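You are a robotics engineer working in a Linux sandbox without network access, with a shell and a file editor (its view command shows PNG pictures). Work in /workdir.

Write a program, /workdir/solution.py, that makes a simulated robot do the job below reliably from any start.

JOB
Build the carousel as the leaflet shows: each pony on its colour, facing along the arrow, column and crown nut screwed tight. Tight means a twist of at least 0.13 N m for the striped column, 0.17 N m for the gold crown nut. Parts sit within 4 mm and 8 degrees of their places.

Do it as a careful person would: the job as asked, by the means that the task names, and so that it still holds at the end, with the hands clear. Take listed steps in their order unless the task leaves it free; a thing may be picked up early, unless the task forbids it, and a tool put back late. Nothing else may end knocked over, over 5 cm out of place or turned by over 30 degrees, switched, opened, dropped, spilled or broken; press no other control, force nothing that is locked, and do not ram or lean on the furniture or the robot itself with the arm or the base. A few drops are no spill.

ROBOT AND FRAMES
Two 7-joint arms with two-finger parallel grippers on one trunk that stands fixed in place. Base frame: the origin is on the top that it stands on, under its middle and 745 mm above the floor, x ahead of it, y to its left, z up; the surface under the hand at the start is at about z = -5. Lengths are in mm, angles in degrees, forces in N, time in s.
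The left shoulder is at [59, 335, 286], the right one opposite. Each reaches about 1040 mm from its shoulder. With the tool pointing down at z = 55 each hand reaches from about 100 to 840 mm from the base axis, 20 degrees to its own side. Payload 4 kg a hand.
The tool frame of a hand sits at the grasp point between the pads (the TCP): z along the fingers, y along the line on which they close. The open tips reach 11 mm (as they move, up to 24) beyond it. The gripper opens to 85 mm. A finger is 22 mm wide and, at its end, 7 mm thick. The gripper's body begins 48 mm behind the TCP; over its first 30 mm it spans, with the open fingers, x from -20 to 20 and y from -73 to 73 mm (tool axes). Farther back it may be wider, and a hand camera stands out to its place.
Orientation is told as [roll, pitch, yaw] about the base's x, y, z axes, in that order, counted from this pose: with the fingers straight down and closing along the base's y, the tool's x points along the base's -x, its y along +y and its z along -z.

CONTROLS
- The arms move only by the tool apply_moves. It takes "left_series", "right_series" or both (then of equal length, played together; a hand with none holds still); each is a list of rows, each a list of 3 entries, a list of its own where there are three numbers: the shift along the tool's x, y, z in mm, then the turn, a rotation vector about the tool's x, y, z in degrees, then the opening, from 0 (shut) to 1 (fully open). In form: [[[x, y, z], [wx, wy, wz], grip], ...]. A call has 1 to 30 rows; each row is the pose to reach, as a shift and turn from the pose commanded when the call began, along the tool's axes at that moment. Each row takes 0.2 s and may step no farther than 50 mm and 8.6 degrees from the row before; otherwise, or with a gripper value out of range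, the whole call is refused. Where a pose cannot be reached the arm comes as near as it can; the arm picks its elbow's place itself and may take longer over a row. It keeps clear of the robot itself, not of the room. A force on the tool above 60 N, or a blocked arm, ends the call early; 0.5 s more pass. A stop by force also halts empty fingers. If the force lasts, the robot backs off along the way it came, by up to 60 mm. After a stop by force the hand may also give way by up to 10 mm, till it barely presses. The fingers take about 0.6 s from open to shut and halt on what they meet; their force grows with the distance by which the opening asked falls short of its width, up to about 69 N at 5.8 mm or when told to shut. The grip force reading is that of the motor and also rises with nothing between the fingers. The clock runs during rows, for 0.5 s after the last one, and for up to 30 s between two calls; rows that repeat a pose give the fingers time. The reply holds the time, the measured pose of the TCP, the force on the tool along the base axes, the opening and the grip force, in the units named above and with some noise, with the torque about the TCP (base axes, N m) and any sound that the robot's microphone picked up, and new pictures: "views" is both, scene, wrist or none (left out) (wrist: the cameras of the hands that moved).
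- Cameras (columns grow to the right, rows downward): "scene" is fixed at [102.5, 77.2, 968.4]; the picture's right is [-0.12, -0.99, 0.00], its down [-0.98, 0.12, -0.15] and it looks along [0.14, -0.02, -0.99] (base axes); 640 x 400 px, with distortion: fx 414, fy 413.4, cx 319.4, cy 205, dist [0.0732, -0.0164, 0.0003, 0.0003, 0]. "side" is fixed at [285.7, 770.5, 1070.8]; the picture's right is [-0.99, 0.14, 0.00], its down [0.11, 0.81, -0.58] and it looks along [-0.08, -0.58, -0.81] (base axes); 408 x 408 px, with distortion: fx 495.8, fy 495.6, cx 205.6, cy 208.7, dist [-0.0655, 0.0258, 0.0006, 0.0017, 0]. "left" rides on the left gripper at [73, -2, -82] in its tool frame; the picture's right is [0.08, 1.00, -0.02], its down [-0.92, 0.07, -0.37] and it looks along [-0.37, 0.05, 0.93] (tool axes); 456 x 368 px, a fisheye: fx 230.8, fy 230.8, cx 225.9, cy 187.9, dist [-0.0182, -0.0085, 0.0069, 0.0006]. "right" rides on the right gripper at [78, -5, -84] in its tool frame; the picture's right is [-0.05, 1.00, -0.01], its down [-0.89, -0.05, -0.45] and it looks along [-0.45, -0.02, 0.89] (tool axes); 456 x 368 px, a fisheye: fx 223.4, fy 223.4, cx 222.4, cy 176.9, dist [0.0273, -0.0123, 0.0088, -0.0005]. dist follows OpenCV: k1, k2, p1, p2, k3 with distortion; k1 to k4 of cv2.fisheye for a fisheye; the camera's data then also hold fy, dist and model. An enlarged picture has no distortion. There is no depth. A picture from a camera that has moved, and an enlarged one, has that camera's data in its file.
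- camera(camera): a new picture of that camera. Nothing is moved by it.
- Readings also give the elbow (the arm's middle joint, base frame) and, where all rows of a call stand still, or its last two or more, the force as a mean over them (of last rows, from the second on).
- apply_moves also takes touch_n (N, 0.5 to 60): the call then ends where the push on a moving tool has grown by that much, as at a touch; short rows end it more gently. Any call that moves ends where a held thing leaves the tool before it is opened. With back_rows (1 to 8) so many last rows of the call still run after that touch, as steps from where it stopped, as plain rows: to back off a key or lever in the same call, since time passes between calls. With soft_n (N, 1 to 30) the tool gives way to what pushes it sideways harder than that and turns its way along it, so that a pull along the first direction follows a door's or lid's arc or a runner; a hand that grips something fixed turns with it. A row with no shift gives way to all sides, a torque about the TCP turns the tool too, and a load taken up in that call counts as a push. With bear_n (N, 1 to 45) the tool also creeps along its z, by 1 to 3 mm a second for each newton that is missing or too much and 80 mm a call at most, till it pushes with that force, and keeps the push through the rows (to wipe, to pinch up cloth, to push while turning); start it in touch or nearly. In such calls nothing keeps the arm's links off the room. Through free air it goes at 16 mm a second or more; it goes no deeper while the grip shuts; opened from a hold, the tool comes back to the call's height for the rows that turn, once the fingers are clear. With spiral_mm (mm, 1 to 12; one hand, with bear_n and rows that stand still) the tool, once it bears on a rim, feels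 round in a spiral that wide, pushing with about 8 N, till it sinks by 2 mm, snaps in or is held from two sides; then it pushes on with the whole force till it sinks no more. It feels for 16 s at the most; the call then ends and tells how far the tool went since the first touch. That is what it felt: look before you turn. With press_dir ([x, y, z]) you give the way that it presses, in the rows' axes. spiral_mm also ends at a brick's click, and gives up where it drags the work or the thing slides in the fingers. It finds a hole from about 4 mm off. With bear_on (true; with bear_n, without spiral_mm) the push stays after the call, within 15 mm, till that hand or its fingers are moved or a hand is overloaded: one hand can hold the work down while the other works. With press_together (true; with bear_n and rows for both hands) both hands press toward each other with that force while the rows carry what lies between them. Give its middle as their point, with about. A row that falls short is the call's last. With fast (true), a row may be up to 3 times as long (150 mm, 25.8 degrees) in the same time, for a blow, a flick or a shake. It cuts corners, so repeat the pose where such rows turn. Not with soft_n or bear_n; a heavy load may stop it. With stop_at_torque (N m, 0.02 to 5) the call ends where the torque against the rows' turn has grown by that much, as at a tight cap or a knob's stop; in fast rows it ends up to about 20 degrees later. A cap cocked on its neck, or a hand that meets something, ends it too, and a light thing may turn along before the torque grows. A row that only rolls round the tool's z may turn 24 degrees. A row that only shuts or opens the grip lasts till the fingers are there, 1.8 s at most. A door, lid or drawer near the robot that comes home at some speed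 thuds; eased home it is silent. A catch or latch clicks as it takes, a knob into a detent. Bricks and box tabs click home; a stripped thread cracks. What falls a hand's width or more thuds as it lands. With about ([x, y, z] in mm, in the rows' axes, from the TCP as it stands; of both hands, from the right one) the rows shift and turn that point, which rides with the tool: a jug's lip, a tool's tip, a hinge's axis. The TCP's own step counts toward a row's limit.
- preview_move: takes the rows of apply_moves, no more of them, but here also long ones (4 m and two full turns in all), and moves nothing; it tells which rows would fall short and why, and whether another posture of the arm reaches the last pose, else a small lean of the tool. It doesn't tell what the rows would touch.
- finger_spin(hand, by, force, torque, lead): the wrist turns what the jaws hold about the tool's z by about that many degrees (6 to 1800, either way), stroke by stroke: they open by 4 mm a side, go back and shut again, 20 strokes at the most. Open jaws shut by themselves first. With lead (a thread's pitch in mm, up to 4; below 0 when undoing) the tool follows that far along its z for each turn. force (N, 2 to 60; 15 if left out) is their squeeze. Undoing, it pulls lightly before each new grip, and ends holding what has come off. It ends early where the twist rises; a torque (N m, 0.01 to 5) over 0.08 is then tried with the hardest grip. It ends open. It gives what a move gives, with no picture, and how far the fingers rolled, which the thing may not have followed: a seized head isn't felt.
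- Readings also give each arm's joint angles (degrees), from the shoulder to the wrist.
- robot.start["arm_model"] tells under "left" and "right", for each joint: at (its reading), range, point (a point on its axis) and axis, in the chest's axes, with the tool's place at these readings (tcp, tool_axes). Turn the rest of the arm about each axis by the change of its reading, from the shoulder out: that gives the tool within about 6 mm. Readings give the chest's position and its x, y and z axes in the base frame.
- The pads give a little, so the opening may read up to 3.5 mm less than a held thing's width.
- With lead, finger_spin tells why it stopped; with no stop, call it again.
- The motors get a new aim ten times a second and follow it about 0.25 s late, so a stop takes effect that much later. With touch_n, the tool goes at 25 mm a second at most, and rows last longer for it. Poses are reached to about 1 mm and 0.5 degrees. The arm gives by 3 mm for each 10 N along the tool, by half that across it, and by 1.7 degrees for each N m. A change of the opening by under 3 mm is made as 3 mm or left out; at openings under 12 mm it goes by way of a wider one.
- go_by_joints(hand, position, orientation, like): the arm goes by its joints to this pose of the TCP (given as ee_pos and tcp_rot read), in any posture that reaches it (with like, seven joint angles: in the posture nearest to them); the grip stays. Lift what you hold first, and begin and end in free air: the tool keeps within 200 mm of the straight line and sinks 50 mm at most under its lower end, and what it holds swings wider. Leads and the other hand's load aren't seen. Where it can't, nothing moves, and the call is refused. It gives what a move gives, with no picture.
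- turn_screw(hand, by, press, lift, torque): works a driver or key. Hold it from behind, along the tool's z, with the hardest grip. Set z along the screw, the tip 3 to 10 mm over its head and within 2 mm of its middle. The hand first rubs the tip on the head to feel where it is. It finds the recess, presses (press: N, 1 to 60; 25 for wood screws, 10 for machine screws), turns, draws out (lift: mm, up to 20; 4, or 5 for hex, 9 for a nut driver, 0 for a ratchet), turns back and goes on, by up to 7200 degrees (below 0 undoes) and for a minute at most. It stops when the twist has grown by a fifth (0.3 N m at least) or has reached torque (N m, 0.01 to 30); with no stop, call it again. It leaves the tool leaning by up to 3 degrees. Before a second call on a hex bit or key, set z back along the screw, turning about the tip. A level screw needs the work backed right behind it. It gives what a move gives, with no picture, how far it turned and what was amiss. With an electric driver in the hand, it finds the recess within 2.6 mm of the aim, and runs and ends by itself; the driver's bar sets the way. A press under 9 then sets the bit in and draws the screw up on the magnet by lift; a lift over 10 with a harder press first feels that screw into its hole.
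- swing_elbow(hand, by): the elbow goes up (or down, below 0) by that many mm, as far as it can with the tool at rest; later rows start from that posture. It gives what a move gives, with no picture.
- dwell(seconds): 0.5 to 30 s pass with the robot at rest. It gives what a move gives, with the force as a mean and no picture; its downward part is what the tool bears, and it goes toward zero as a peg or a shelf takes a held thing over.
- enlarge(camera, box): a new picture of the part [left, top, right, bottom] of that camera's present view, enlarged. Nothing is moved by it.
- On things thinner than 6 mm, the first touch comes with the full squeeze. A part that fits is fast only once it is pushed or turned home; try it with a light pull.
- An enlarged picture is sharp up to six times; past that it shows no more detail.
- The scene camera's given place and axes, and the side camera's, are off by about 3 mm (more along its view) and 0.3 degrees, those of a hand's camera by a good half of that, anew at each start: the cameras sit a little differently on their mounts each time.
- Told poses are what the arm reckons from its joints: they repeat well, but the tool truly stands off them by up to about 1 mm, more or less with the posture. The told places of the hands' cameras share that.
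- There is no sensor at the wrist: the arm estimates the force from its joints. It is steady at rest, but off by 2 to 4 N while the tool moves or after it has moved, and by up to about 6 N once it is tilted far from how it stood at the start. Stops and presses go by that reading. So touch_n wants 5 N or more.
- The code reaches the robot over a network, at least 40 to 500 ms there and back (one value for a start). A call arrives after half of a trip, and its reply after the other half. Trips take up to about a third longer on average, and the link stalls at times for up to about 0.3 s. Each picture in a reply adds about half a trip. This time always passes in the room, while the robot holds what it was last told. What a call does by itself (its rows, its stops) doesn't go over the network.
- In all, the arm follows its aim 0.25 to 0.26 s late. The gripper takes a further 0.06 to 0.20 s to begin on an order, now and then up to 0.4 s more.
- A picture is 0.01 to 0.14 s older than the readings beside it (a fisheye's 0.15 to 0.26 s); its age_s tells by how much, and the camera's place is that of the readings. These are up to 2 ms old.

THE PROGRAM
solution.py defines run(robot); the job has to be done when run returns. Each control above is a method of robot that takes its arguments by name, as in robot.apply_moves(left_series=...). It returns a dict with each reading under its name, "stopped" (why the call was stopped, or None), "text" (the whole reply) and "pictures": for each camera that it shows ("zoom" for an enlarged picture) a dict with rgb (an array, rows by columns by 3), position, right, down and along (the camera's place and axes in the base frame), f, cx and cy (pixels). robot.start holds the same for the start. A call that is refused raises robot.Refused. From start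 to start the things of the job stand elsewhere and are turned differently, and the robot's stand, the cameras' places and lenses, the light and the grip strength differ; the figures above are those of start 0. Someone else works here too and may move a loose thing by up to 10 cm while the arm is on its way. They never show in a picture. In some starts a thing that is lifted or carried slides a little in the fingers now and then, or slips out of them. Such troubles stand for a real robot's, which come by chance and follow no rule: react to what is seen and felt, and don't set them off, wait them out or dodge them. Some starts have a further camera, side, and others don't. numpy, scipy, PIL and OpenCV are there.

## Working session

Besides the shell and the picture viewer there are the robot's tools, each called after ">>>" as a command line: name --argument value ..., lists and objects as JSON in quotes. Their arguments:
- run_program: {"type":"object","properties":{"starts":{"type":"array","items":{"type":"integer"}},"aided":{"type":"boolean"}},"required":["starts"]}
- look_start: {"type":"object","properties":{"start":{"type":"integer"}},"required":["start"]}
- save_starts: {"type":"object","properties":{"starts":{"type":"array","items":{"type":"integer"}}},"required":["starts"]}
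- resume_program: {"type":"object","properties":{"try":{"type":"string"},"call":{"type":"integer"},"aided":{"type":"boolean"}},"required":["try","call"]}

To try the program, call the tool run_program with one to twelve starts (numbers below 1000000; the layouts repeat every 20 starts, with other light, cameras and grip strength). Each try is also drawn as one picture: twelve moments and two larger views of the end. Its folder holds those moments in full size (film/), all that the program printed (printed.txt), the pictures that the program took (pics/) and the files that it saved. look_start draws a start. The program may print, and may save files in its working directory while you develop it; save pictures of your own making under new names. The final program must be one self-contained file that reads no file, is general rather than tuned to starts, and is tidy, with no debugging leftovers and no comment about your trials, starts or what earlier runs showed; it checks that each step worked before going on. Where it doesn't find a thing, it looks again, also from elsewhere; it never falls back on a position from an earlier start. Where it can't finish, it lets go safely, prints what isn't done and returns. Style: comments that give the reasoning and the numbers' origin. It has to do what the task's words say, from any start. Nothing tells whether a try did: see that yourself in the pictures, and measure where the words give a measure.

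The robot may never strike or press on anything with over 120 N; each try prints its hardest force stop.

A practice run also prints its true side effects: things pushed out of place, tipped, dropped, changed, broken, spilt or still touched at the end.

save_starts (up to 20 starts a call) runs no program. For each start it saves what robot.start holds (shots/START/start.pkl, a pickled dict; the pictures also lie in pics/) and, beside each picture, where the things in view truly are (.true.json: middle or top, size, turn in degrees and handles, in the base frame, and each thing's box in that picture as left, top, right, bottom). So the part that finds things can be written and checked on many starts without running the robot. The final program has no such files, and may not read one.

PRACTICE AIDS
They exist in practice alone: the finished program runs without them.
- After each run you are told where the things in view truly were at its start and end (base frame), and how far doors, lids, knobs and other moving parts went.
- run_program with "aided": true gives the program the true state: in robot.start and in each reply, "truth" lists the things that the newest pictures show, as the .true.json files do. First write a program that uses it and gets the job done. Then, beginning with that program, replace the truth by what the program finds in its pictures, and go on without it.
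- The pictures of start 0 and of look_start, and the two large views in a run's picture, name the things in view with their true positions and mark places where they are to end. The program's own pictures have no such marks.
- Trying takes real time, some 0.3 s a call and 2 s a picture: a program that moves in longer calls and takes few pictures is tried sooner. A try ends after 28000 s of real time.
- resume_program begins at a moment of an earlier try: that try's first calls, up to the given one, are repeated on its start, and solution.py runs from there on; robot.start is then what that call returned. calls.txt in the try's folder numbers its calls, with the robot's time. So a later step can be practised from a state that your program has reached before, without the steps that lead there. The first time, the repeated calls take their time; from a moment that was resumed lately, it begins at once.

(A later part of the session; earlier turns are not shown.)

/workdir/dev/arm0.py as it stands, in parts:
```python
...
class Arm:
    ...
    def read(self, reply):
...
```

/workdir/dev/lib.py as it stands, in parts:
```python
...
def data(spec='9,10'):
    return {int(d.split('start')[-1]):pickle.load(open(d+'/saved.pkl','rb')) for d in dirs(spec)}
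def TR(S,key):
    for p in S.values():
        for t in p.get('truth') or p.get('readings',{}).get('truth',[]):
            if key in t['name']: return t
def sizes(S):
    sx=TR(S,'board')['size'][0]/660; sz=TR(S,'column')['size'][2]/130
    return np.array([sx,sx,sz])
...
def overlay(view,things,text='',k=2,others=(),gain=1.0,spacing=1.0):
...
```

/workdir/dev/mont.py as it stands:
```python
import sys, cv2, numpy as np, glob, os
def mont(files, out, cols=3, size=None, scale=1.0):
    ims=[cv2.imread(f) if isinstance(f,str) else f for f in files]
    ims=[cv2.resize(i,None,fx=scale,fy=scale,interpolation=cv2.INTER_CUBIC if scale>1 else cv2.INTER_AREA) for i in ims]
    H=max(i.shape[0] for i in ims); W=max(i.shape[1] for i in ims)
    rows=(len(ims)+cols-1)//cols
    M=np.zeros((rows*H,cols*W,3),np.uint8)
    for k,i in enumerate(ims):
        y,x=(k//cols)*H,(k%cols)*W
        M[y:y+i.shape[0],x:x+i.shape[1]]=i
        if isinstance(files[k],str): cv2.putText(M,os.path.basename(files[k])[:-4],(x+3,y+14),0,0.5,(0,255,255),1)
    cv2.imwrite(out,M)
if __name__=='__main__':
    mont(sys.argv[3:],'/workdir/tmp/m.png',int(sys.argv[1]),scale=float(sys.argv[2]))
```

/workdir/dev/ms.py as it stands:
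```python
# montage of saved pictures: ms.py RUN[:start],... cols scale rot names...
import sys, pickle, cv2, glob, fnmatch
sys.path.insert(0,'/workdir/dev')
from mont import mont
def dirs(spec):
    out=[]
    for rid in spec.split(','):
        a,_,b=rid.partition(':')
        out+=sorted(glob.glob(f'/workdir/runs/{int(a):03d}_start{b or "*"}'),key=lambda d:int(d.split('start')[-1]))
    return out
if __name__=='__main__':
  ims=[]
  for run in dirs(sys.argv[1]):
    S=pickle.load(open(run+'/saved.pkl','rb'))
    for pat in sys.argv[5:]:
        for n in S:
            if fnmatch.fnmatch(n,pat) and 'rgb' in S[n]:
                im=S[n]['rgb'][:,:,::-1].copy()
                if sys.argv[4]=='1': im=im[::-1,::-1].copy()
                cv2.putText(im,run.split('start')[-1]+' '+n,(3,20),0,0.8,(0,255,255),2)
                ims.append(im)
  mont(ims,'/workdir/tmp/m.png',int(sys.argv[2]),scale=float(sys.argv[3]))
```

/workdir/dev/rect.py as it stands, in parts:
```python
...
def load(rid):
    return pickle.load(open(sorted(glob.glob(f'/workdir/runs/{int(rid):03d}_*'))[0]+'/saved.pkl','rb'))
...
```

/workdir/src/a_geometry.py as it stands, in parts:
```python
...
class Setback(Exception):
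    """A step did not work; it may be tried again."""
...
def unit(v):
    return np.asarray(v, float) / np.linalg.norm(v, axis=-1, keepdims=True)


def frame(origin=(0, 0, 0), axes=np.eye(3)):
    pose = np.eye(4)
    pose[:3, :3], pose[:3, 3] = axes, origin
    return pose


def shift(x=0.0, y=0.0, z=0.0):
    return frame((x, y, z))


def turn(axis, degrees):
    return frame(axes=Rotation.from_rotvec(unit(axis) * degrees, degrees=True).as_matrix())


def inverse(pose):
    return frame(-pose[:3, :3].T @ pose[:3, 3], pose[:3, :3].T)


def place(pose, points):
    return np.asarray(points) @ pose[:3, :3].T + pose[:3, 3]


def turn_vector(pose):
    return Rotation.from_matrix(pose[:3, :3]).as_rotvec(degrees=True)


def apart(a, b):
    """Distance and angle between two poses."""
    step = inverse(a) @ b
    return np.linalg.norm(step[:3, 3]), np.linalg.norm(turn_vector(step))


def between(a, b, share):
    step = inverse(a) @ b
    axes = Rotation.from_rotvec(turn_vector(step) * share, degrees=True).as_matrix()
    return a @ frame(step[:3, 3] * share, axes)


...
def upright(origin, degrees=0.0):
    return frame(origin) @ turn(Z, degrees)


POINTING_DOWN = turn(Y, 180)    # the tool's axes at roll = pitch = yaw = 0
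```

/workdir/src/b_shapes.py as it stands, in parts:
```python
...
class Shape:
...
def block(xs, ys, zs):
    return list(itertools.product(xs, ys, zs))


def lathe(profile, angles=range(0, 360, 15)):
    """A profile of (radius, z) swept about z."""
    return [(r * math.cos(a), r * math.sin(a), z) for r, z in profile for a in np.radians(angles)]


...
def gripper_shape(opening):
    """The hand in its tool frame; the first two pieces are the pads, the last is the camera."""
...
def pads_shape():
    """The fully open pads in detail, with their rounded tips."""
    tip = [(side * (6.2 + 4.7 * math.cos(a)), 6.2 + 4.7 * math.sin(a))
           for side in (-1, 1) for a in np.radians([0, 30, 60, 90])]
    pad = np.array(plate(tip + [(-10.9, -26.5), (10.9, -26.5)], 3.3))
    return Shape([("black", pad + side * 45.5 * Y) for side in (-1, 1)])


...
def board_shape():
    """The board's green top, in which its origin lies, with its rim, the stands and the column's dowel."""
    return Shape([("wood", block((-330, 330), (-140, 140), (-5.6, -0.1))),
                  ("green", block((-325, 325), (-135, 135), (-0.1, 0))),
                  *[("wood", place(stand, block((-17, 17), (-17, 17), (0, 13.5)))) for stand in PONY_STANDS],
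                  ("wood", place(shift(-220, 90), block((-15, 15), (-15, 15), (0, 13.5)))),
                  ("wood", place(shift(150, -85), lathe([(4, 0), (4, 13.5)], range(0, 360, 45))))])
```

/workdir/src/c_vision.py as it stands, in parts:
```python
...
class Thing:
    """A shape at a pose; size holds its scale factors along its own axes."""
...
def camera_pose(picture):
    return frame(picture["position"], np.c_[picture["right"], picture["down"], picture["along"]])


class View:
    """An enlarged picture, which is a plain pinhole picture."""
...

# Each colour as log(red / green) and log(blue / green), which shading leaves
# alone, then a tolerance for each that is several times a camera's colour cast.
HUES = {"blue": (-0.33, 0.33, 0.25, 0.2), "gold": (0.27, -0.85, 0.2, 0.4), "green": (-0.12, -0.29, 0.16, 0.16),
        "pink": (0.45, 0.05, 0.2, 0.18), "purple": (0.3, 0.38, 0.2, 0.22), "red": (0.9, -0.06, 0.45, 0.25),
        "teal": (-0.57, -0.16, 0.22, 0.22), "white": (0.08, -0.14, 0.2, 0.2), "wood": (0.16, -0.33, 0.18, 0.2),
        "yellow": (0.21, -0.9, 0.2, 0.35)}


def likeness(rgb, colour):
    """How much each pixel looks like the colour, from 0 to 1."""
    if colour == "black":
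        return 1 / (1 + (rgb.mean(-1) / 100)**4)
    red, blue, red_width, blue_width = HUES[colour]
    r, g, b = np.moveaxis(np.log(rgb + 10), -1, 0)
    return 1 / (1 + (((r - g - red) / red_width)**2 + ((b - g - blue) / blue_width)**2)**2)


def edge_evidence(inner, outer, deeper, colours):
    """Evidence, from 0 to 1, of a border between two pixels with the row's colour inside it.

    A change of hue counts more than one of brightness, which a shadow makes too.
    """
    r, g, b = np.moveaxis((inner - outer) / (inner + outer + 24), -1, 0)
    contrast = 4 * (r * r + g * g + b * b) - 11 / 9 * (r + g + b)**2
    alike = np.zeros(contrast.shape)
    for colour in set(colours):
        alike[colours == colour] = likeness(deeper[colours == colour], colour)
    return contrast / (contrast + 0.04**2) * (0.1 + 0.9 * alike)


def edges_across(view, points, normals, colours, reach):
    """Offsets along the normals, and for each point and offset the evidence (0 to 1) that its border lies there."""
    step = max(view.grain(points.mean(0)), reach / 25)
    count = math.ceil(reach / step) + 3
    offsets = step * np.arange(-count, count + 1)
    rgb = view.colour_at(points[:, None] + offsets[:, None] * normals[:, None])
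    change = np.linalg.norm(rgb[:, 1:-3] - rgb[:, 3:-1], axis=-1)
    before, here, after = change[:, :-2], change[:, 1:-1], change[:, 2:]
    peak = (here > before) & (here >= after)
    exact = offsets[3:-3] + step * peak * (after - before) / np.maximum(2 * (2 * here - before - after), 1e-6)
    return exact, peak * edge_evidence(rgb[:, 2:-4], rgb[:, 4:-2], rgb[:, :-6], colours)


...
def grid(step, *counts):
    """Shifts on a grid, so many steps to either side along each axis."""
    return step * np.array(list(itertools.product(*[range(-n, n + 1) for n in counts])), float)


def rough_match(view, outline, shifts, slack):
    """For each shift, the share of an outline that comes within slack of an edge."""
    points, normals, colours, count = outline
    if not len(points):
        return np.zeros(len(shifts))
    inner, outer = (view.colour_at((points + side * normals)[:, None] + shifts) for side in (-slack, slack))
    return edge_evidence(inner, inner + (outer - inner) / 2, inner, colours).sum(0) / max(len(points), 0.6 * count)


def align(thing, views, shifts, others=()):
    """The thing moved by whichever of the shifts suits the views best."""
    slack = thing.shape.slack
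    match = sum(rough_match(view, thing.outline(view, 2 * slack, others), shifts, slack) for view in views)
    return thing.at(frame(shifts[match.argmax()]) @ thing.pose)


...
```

View /workdir/tmp/m.png

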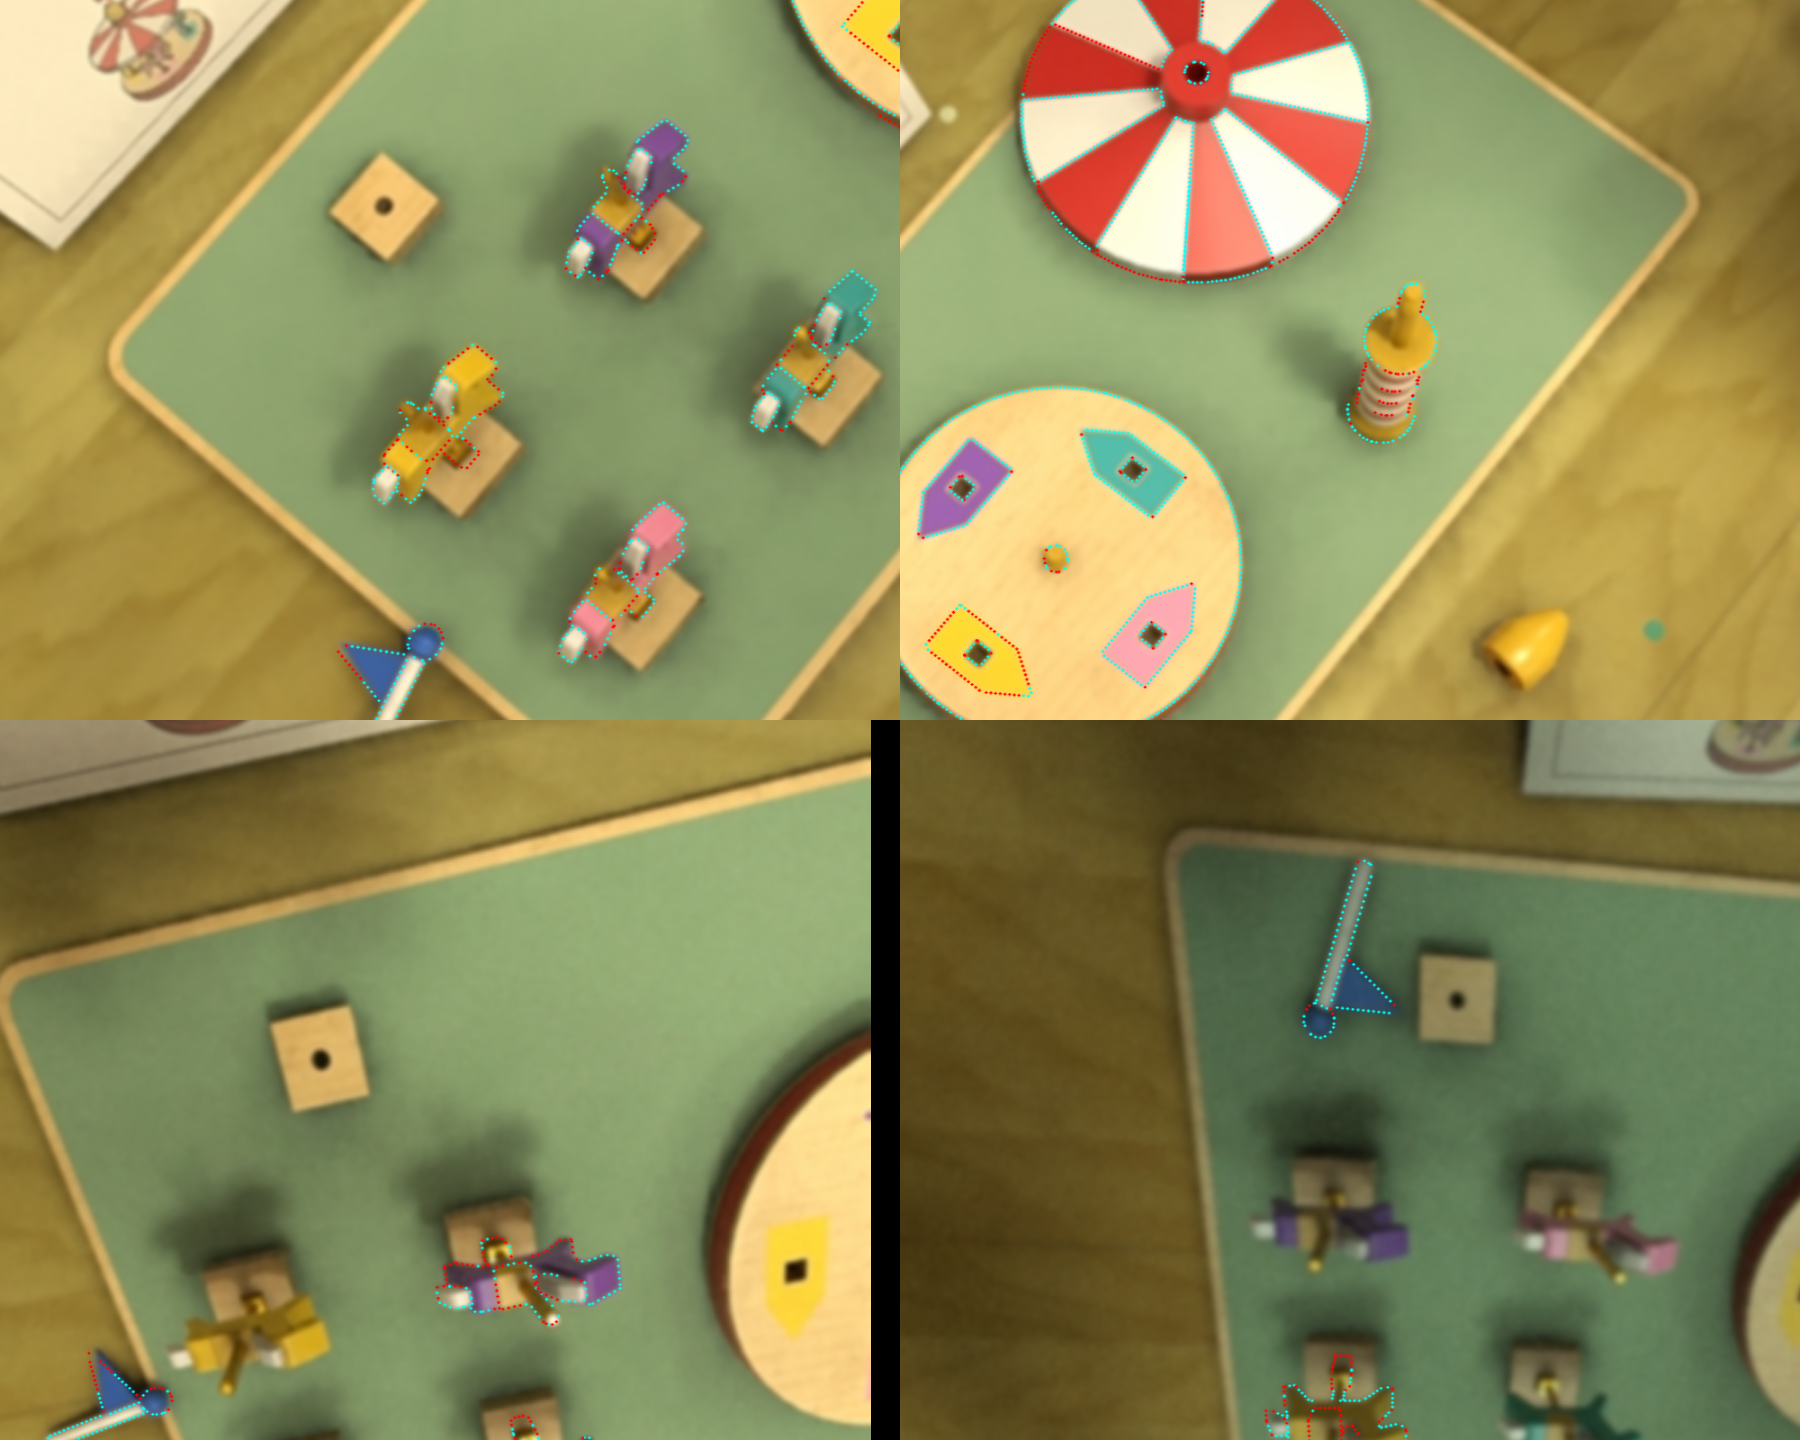

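```bash
cd /workdir && python3 - <<'EOF'
s=open('src/c_vision.py').read()
a=s.index("# Each colour as"); b=s.index("def edge_evidence")
s=s[:a]+'''# Each colour as log(red / green) and log(blue / green), which shading leaves
# alone, counted from white under the room's warm light.
WHITE = (0.05, -0.12)
HUES = {"blue": (-0.38, 0.45), "gold": (0.2, -0.66), "green": (-0.17, -0.17), "pink": (0.38, 0.15),
        "purple": (0.24, 0.42), "red": (0.75, 0.05), "teal": (-0.58, -0.05), "white": (0.02, -0.03),
        "wood": (0.11, -0.21), "yellow": (0.16, -0.75)}


def likeness(rgb, colour):
    """How much each pixel looks like the colour, from 0 to 1. Cameras differ most in how strong a hue comes out."""
    if colour == "black":
        return 1 / (1 + (rgb.mean(-1) / 100)**4)
    r, g, b = np.moveaxis(np.log(rgb + 10), -1, 0)
    red, blue = r - g - WHITE[0], b - g - WHITE[1]
    usual = math.hypot(*HUES[colour])
    along = (red * HUES[colour][0] + blue * HUES[colour][1]) / usual
    across = (red * HUES[colour][1] - blue * HUES[colour][0]) / usual
    nearest = np.clip(along, 0.8 * usual, 2.5 * usual)
    return 1 / (1 + (((along - nearest)**2 + across**2) / (0.16 + 0.15 * nearest)**2)**2)


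'''+s[b:]
s=s.replace("edge_evidence(rgb[:, 2:-4], rgb[:, 4:-2], rgb[:, :-6], colours)","edge_evidence(rgb[:, 1:-5], rgb[:, 5:-1], rgb[:, :-6], colours)").replace("0.04**2","0.06**2")
s=s.replace("inner + (outer - inner) / 2","outer")
open('src/c_vision.py','w').write(s)
EOF
cd dev; (python3 t8.py 10:9,10:14,10:15,10:19,9 > /tmp/a.txt 2>&1) & sleep 5; python3 t8.py 10:1,10:5,10:4,10:2; wait; cat /tmp/a.txt
```

```text
1  plat:#0 0.91/0.10 cano:#0 0.85/0.09 colu:#0 0.66/0.34 teal:#0 0.73/0.42 purp:#0 0.74/0.54 pink:#1 0.74/0.21 yell:#0 0.74/0.31 nut:#0 0.81/0.21 penn:#0 0.82/0.32
1  teal:#0 0.66/0.38 purp:#0 0.63/0.45 pink:#0 0.65/0.17 yell:#0 0.67/0.37 penn:#0 0.78/0.32
5  plat:#1 0.92/0.10 cano:#0 0.86/0.08 colu:#1 0.52/0.45 teal:#1 0.74/0.22 purp:#0 0.72/0.15 pink:#1 0.71/0.22 yell:#1 0.73/0.20 nut:#0 0.75/0.40 penn:#0 0.78/0.47
5  teal:#0 0.67/0.21 purp:#1 0.70/0.39 pink:#0 0.61/0.26 yell:#0 0.61/0.27 penn:#0 0.79/0.16
4  plat:#0 0.93/0.10 cano:#0 0.86/0.07 colu:#3 0.65/0.35 teal:#0 0.73/0.47 purp:#0 0.80/0.52 pink:#1 0.74/0.20 yell:#2 0.72/0.30 nut:#0 0.57/0.25 penn:#0 0.77/0.40
4  teal:#0 0.65/0.21 purp:#0 0.65/0.43 pink:#0 0.60/0.17 yell:#0 0.61/0.29 penn:#0 0.88/0.30
2  plat:#1 0.86/0.09 cano:#0 0.83/0.05 colu:#2 0.67/0.21 teal:#1 0.79/0.53 purp:#0 0.82/0.21 pink:#1 0.74/0.30 yell:#1 0.74/0.31 nut:#0 0.67/0.51 penn:#0 0.81/0.28
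2  teal:#0 0.66/0.44 purp:#1 0.70/0.40 pink:#0 0.59/0.24 yell:#0 0.66/0.39 penn:#0 0.73/0.36
9  plat:#1 0.85/0.11 cano:#0 0.86/0.11 colu:#0 0.77/0.23 teal:#0 0.75/0.14 purp:MISS/0.20 pink:MISS/0.20 yell:MISS/0.28 nut:#3 0.81/0.58 penn:MISS/0.29
9  teal:#0 0.73/0.20 purp:#0 0.70/0.48 pink:#0 0.69/0.14 yell:#0 0.67/0.31 penn:#0 0.85/0.33
14  plat:#0 0.83/0.10 cano:#0 0.55/0.06 colu:#3 0.70/0.25 teal:#0 0.69/0.29 purp:#1 0.71/0.62 pink:#1 0.64/0.25 yell:#1 0.69/0.25 nut:#2 0.69/0.36 penn:#0 0.67/0.28
14  teal:#0 0.71/0.20 purp:#0 0.66/0.41 pink:#0 0.62/0.16 yell:#0 0.60/0.31 penn:#0 0.87/0.17
15  plat:#3 0.86/0.10 cano:#0 0.76/0.06 colu:#2 0.69/0.23 teal:#1 0.65/0.28 purp:#1 0.68/0.56 pink:#4 0.66/0.23 yell:#1 0.70/0.29 nut:#0 0.66/0.31 penn:#0 0.66/0.26
15  teal:#0 0.49/0.21 purp:#1 0.55/0.45 pink:#0 0.55/0.17 yell:#0 0.58/0.45 penn:#0 0.72/0.40
19  plat:#0 0.87/0.12 cano:#0 0.82/0.07 colu:#1 0.59/0.22 teal:#0 0.87/0.25 purp:#3 0.76/0.13 pink:#2 0.68/0.37 yell:#0 0.73/0.29 nut:#1 0.90/0.23 penn:MISS/0.27
19  teal:#0 0.68/0.20 purp:#0 0.64/0.44 pink:#0 0.67/0.18 yell:#0 0.59/0.28 penn:#0 0.78/0.42
0  plat:#1 0.92/0.09 cano:#0 0.83/0.09 colu:#2 0.59/0.19 teal:#0 0.70/0.32 purp:#2 0.76/0.53 pink:#2 0.72/0.34 yell:#1 0.68/0.27 nut:#0 0.74/0.38 penn:#1 0.82/0.33
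0  teal:#0 0.75/0.22 purp:#1 0.70/0.46 pink:#0 0.69/0.19 yell:#0 0.66/0.22 penn:#0 0.72/0.16
```

```bash
cd /workdir && cat > src/d_arm.py <<'EOF'


# -------------------------------------------------------------------- arms

OPEN = 85.0      # the gripper's full opening
TOUCH = 7.0      # N; the force reading wanders by up to 4 N in motion


class Chain:
    """An arm's kinematics: a ball joint at the shoulder, a hinge at the elbow and a ball joint at the wrist."""

    def __init__(self, start, side):
        model = start["arm_model"][side]
        link = frame(start["chest position"], np.array(start["chest axes"]).T)
        self.points, self.axes = [], []    # with all joints at zero, where the arm points straight up
        for point, axis, angle in zip(np.array(model["point"]), model["axis"], model["at"]):
            self.points.append(place(link, point))
            self.axes.append(unit(link[:3, :3] @ axis))
            link = link @ frame(point) @ turn(axis, -angle) @ frame(-point)
        self.tool = link @ frame(model["tcp"], Rotation.from_matrix(np.array(model["tool_axes"]).T).as_matrix())
        self.low, self.high = np.array(model["range"]).T
        self.signs = np.sign(np.sum(self.axes, axis=1))
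        self.shoulder = np.r_[self.points[0][:2], self.points[1][2]]
        self.upper, self.fore, self.hand = np.diff([p[2] for p in self.points[1::2]] + [self.tool[2, 3]])

    def forward(self, joints):
        link = np.eye(4)
        for point, axis, angle in zip(self.points, self.axes, joints):
            link = link @ frame(point) @ turn(axis, angle) @ frame(-point)
        return link @ self.tool

    def posture(self, pose):
        """Joint angles for a tool pose, elbow up, and a strain that grows near the joints' limits (inf: no way)."""
        reach = place(pose, -self.hand * Z) - self.shoulder
        span = np.linalg.norm(reach)
        cosine = (span**2 - self.upper**2 - self.fore**2) / (2 * self.upper * self.fore)
        if abs(cosine) >= 1:
            return None, math.inf
        bend, ahead = math.acos(cosine), reach / span
        foot = (span**2 + self.upper**2 - self.fore**2) / (2 * span)
        swing = np.arange(-30.0, 31.0, 10.0)    # of the elbow about the line from shoulder to wrist
        out = Rotation.from_rotvec(np.outer(swing, ahead), degrees=True).apply(unit(Z - ahead[2] * ahead))
        along = (foot * ahead + math.sqrt(self.upper**2 - foot**2) * out) / self.upper
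        hinge = np.cross(out, ahead)
        shoulder = np.stack([np.cross(hinge, along), hinge, along], -1)
        forearm = shoulder @ Rotation.from_rotvec(bend * Y).as_matrix()
        wrist = forearm.transpose(0, 2, 1) @ pose[:3, :3] @ self.tool[:3, :3].T

        def zyz(m, sign):
            return np.c_[np.arctan2(sign * m[:, 1, 2], sign * m[:, 0, 2]), sign * np.arccos(m[:, 2, 2].clip(-1, 1)),
                         np.arctan2(sign * m[:, 2, 1], -sign * m[:, 2, 0])]

        joints = self.signs * np.degrees(np.c_[zyz(shoulder, np.where(shoulder[:, 2, 0] < 0, 1, -1)),
                                               np.full(len(swing), bend), zyz(wrist, 1)])
        # Room to the limits, in units of what the short moves around a pose may use up.
        room = np.minimum(joints - self.low, self.high - joints) / [15, 10, 15, 3, 15, 6, 12]
        strain = np.where(room.min(1) > 1, np.maximum(0, 3 - room).sum(1) + np.abs(swing) / 10, math.inf)
        return joints[strain.argmin()], strain.min()


def enlarge(robot, camera, lens, pose, points):
    """An enlarged picture of the points, by a camera with this lens at this pose; None if they are out of view."""
    local = place(inverse(pose), points)
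    across = np.hypot(local[:, 0], local[:, 1]) + 1e-9
    angle = np.arctan2(across, local[:, 2]).clip(0, 1.4)
    radius = angle if lens.get("model") == "fisheye" else np.tan(angle)
    radius = radius * (1 + lens["dist"][0] * radius**2) if "dist" in lens else radius
    pixels = [lens["cx"], lens["cy"]] + lens["f"] * local[:, :2] * (radius / across)[:, None]
    limit = np.array(lens["rgb"].shape[1::-1])
    middle, half = (pixels.max(0) + pixels.min(0)) / 2, np.maximum(np.ptp(pixels, axis=0), limit[0] / 7) / 2
    low, high = np.clip([middle - half, middle + half], 0, limit).round().astype(int)
    if min(high - low) < 25:
        return None
    return robot.enlarge(camera=camera, box=[*low.tolist(), *high.tolist()])["pictures"]["zoom"]


class Arm:
    def __init__(self, robot, side):
        self.robot, self.side = robot, side
        self.chain = Chain(robot.start, side)
        self.read(robot.start)
        self.opening = OPEN
        self.lens = robot.start["pictures"][side]
        self.mount = inverse(self.pose) @ camera_pose(self.lens)
        self.mount_error, self.mount_match = np.zeros(3), 0.0
        self.load = None    # the thing in the fingers, with its pose in the tool frame

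    def read(self, reply):
        axes = Rotation.from_euler("xyz", reply[f"{self.side}_tcp_rot"], degrees=True).as_matrix()
        self.pose = frame(reply[f"{self.side}_ee_pos"], axes) @ POINTING_DOWN
        self.width = reply[f"{self.side}_grip_width"]
        self.joints = np.array(reply[f"{self.side}_joint angles"])
        self.force = np.array(reply[f"{self.side}_wrist_force"])
        self.twist = reply[f"{self.side}_ft_torque"][2]

    def command(self, control, **arguments):
        """Runs a control; returns why it was stopped, if it was."""
        reply = control(**arguments)
        self.read(reply)
        return reply["stopped"]

    def hand(self, pose=None, opening=None):
        return Thing("hand", gripper_shape(round(self.width if opening is None else opening)),
                     self.pose if pose is None else pose)

    def play(self, poses, **options):
        steps = [inverse(self.pose) @ pose for pose in poses]
        rows = [[step[:3, 3].tolist(), turn_vector(step).tolist(), self.opening / OPEN] for step in steps]
        return self.command(self.robot.apply_moves, **{f"{self.side}_series": rows}, **options)

    def slide(self, goal, stride=25.0, **options):
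        """Moves in a straight line, by at most stride mm a row."""
        far, angle = apart(self.pose, goal)
        count = min(30, max(1, math.ceil(far / stride), math.ceil(angle / 8)))
        return self.play([between(self.pose, goal, (k + 1) / count) for k in range(count)], **options)

    def creep(self, goal):
        """Goes to a pose and takes up what the joints' friction leaves over."""
        for _ in range(4):
            stopped = self.slide(goal, 5)
            if stopped or apart(self.pose, goal)[0] < 0.2:
                break
        return stopped

    def swing(self, goal, joints):
        angles = Rotation.from_matrix((goal @ POINTING_DOWN)[:3, :3]).as_euler("xyz", degrees=True)
        return self.command(self.robot.go_by_joints, hand=self.side, position=goal[:3, 3].tolist(),
                            orientation=angles.tolist(), like=joints.tolist())

    def set_fingers(self, opening):
        if opening != self.opening:
            self.opening = min(opening, OPEN)
            self.play([self.pose])

    def relax(self):
        """Takes a push off the work, so that the tool does not sink when the fingers open (it gives 0.3 mm a N)."""
        for _ in range(3):
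            if self.force[2] > 3:
                self.play([shift(z=0.3 * self.force[2]) @ self.pose])

    def look(self, points):
        """A view of these points. The pause lets the arm come to rest, as a picture is up to 0.26 s old."""
        self.command(self.robot.dwell, seconds=0.5)
        picture = enlarge(self.robot, self.side, self.lens, self.pose @ self.mount, points)
        if picture is None:
            raise Setback(f"the {self.side} camera does not see the place")
        return View(picture, self.pose[:3, :3] @ self.mount_error, [self.hand()])

    def calibrate(self):
        """Finds how far the camera sits off its told place, from where it sees the open fingertips."""
        pads = Thing("pads", pads_shape(), self.pose)
        views = [self.look(place(self.pose, block((-16, 16), (side * 36, side * 55), (-18, 16)))) for side in (-1, 1)]
        for view in views:
            view.hands = [Thing("links", Shape(gripper_shape(OPEN).pieces[2:]), self.pose)]
        seen, match = fit(align(pads, views, grid(1, 4, 4, 4)), views, [2, 2, 2, 0, 0, 0], reach=4)
        if match > max(self.mount_match, 0.55):
            self.mount_error, self.mount_match = self.mount_error - (inverse(pads.pose) @ seen.pose)[:3, 3], match
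EOF
cat > dev/t3.py <<'EOF'
from lib import *
D=data()
for st,S in D.items():
  for n in 'rl':
    p=S[n+'_f1']; pads=Thing('pads',pads_shape(),p['tool'])
    views=[View(S[n+k],hands=[Thing("links", Shape(gripper_shape(OPEN).pieces[2:]), p['tool'])]) for k in('_f1','_f2')]
    a=align(pads, views, grid(1, 4, 4, 4))
    f,m=fit(a, views, [2, 2, 2, 0, 0, 0], reach=4)
    g,mg=max((fit(pads.at(frame(d)@pads.pose), views, [2, 2, 2, 0, 0, 0], reach=5) for d in block(*[(-1.5,1.5)]*3)),key=lambda e:e[1])
    print(st,n,-(inverse(pads.pose)@a.pose)[:3,3],-(inverse(pads.pose)@f.pose)[:3,3],round(m,2),-(inverse(pads.pose)@g.pose)[:3,3],round(mg,2))
EOF
cd dev; python3 t3.py; python3 - <<'EOF'
import pickle,numpy as np
print([np.round(pickle.load(open(f'/workdir/shots/{s}/start.pkl','rb'))['pictures']['scene']['position']).astype(int).tolist() for s in range(20)])
print({(c,p.get('model'),p['rgb'].shape,'dist' in p) for s in range(20) for c,p in pickle.load(open(f'/workdir/shots/{s}/start.pkl','rb'))['pictures'].items()})
EOF
```

```text
0 r [1.53 1.28 0.01] [0.61 0.27 1.1 ] 0.73 [0.62 0.27 1.17] 0.73
0 l [-0.63 -0.76  2.01] [-2.39 -0.24  2.36] 0.71 [-2.38 -0.23  2.34] 0.71
1 r [-0.64  0.77  2.  ] [-0.31  0.16  0.56] 0.73 [-0.3   0.15  0.48] 0.74
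1 l [-2.05 -0.9   3.  ] [-3.08 -1.69  1.64] 0.74 [-3.07 -1.69  1.53] 0.74
2 r [-0.   -0.01 -2.  ] [ 2.71  0.38 -4.67] 0.81 [ 2.72  0.38 -4.66] 0.81
2 l [-3.32 -2.43  4.01] [ 0.09 -2.53 -0.17] 0.75 [ 0.13 -2.52 -0.27] 0.76
4 r [ 2.7  -1.67 -3.99] [ 1.43 -0.85 -2.09] 0.78 [ 1.41 -0.85 -1.98] 0.8
4 l [-0.65 -0.77  4.  ] [-1.43  0.42  2.72] 0.75 [-1.43  0.42  2.67] 0.75
5 r [ 1.53  1.29 -1.  ] [-0.12  1.86  0.33] 0.73 [-0.14  1.86  0.38] 0.74
5 l [-0.01 -0.    1.  ] [-1.22 -0.77  0.88] 0.71 [-1.24 -0.77  0.81] 0.72
9 r [-1.53 -1.28  1.01] [-0.75 -0.8   1.19] 0.79 [-0.74 -0.8   1.19] 0.79
9 l [ 1.4   0.13 -3.  ] [-0.47 -0.29 -1.81] 0.78 [-0.49 -0.29 -1.69] 0.78
14 r [ 2.06 -0.88 -2.  ] [ 0.95  0.11 -1.26] 0.76 [ 0.94  0.11 -1.25] 0.76
14 l [ 0.23 -2.83  4.  ] [ 1.2  -2.11  2.59] 0.7 [ 1.22 -2.11  2.54] 0.7
15 r [ 4.23 -0.39 -2.99] [ 1.83 -0.73 -0.63] 0.75 [ 1.8  -0.73 -0.53] 0.76
15 l [-0.89  2.06  4.  ] [-0.16  2.08  0.48] 0.75 [-0.14  2.08  0.42] 0.76
19 r [ 1.41 -0.12  2.  ] [-0.12  0.48  2.13] 0.7 [-0.13  0.48  2.08] 0.7
19 l [-1.4  -0.13  4.  ] [ 2.14 -0.26  0.12] 0.68 [ 2.17 -0.26  0.01] 0.68
[[102, 77, 968], [142, -144, 988], [86, 159, 986], [-126, -116, 1315], [25, -127, 1062], [103, -64, 988], [-14, -83, 982], [3, -224, 966], [23, 136, 961], [-194, 358, 812], [-99, 20, 807], [89, 25, 1036], [28, -17, 1030], [158, -276, 1003], [34, 75, 1017], [12, 66, 1013], [-4, 24, 984], [74, -41, 992], [-25, 20, 973], [-166, 267, 1298]]
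{('left', 'fisheye', (368, 456, 3), True), ('side', 'radial', (408, 408, 3), True), ('scene', 'radial', (400, 640, 3), True), ('right', 'fisheye', (368, 456, 3), True)}
```

```bash
cd /workdir/dev && cat > t9.py <<'EOF'
from lib import *
D=data(); ims=[]
for st,n in [(9,'s_all'),(19,'s_all'),(1,'s_all'),(0,'r_fing'),(15,'r_fing'),(4,'s_all')]:
    S=D[st]; v=View(S[n]); cam=np.array(S['s_all']['position'])
    fx=Shape([('black',lathe([(48,-10),(48,70)],range(0,360,30))),('black',block((-75,75),(-25,25),(60,130)))]+[('black',np.array(lathe([(50,-10),(50,340)],range(0,360,30)))+(60,s*335,0)) for s in(-1,1)])
    L=TR(S,'leaflet'); lf=Thing('l',Shape([('white',[(x,y,z) for x in(-210,210) for y,z in[(-96,-132),(38,132),(45,-132)]])]),upright(L['centre'],L['yaw']))
    b=TR(S,'board'); bd=Thing('b',board_shape(),upright(b['centre'][:2]+[b['foot_top_z'][0]+5.6],b['yaw']),sizes(S))
    ims.append(cv2.resize(overlay(v,[Thing('f',fx,np.eye(4)),lf,bd],str(st),spacing=5,gain=1.5),None,fx=0.7,fy=0.7))
mont(ims,'/workdir/tmp/m.png',2,scale=1)
EOF
python3 t9.py
```

```text
(no output)
```

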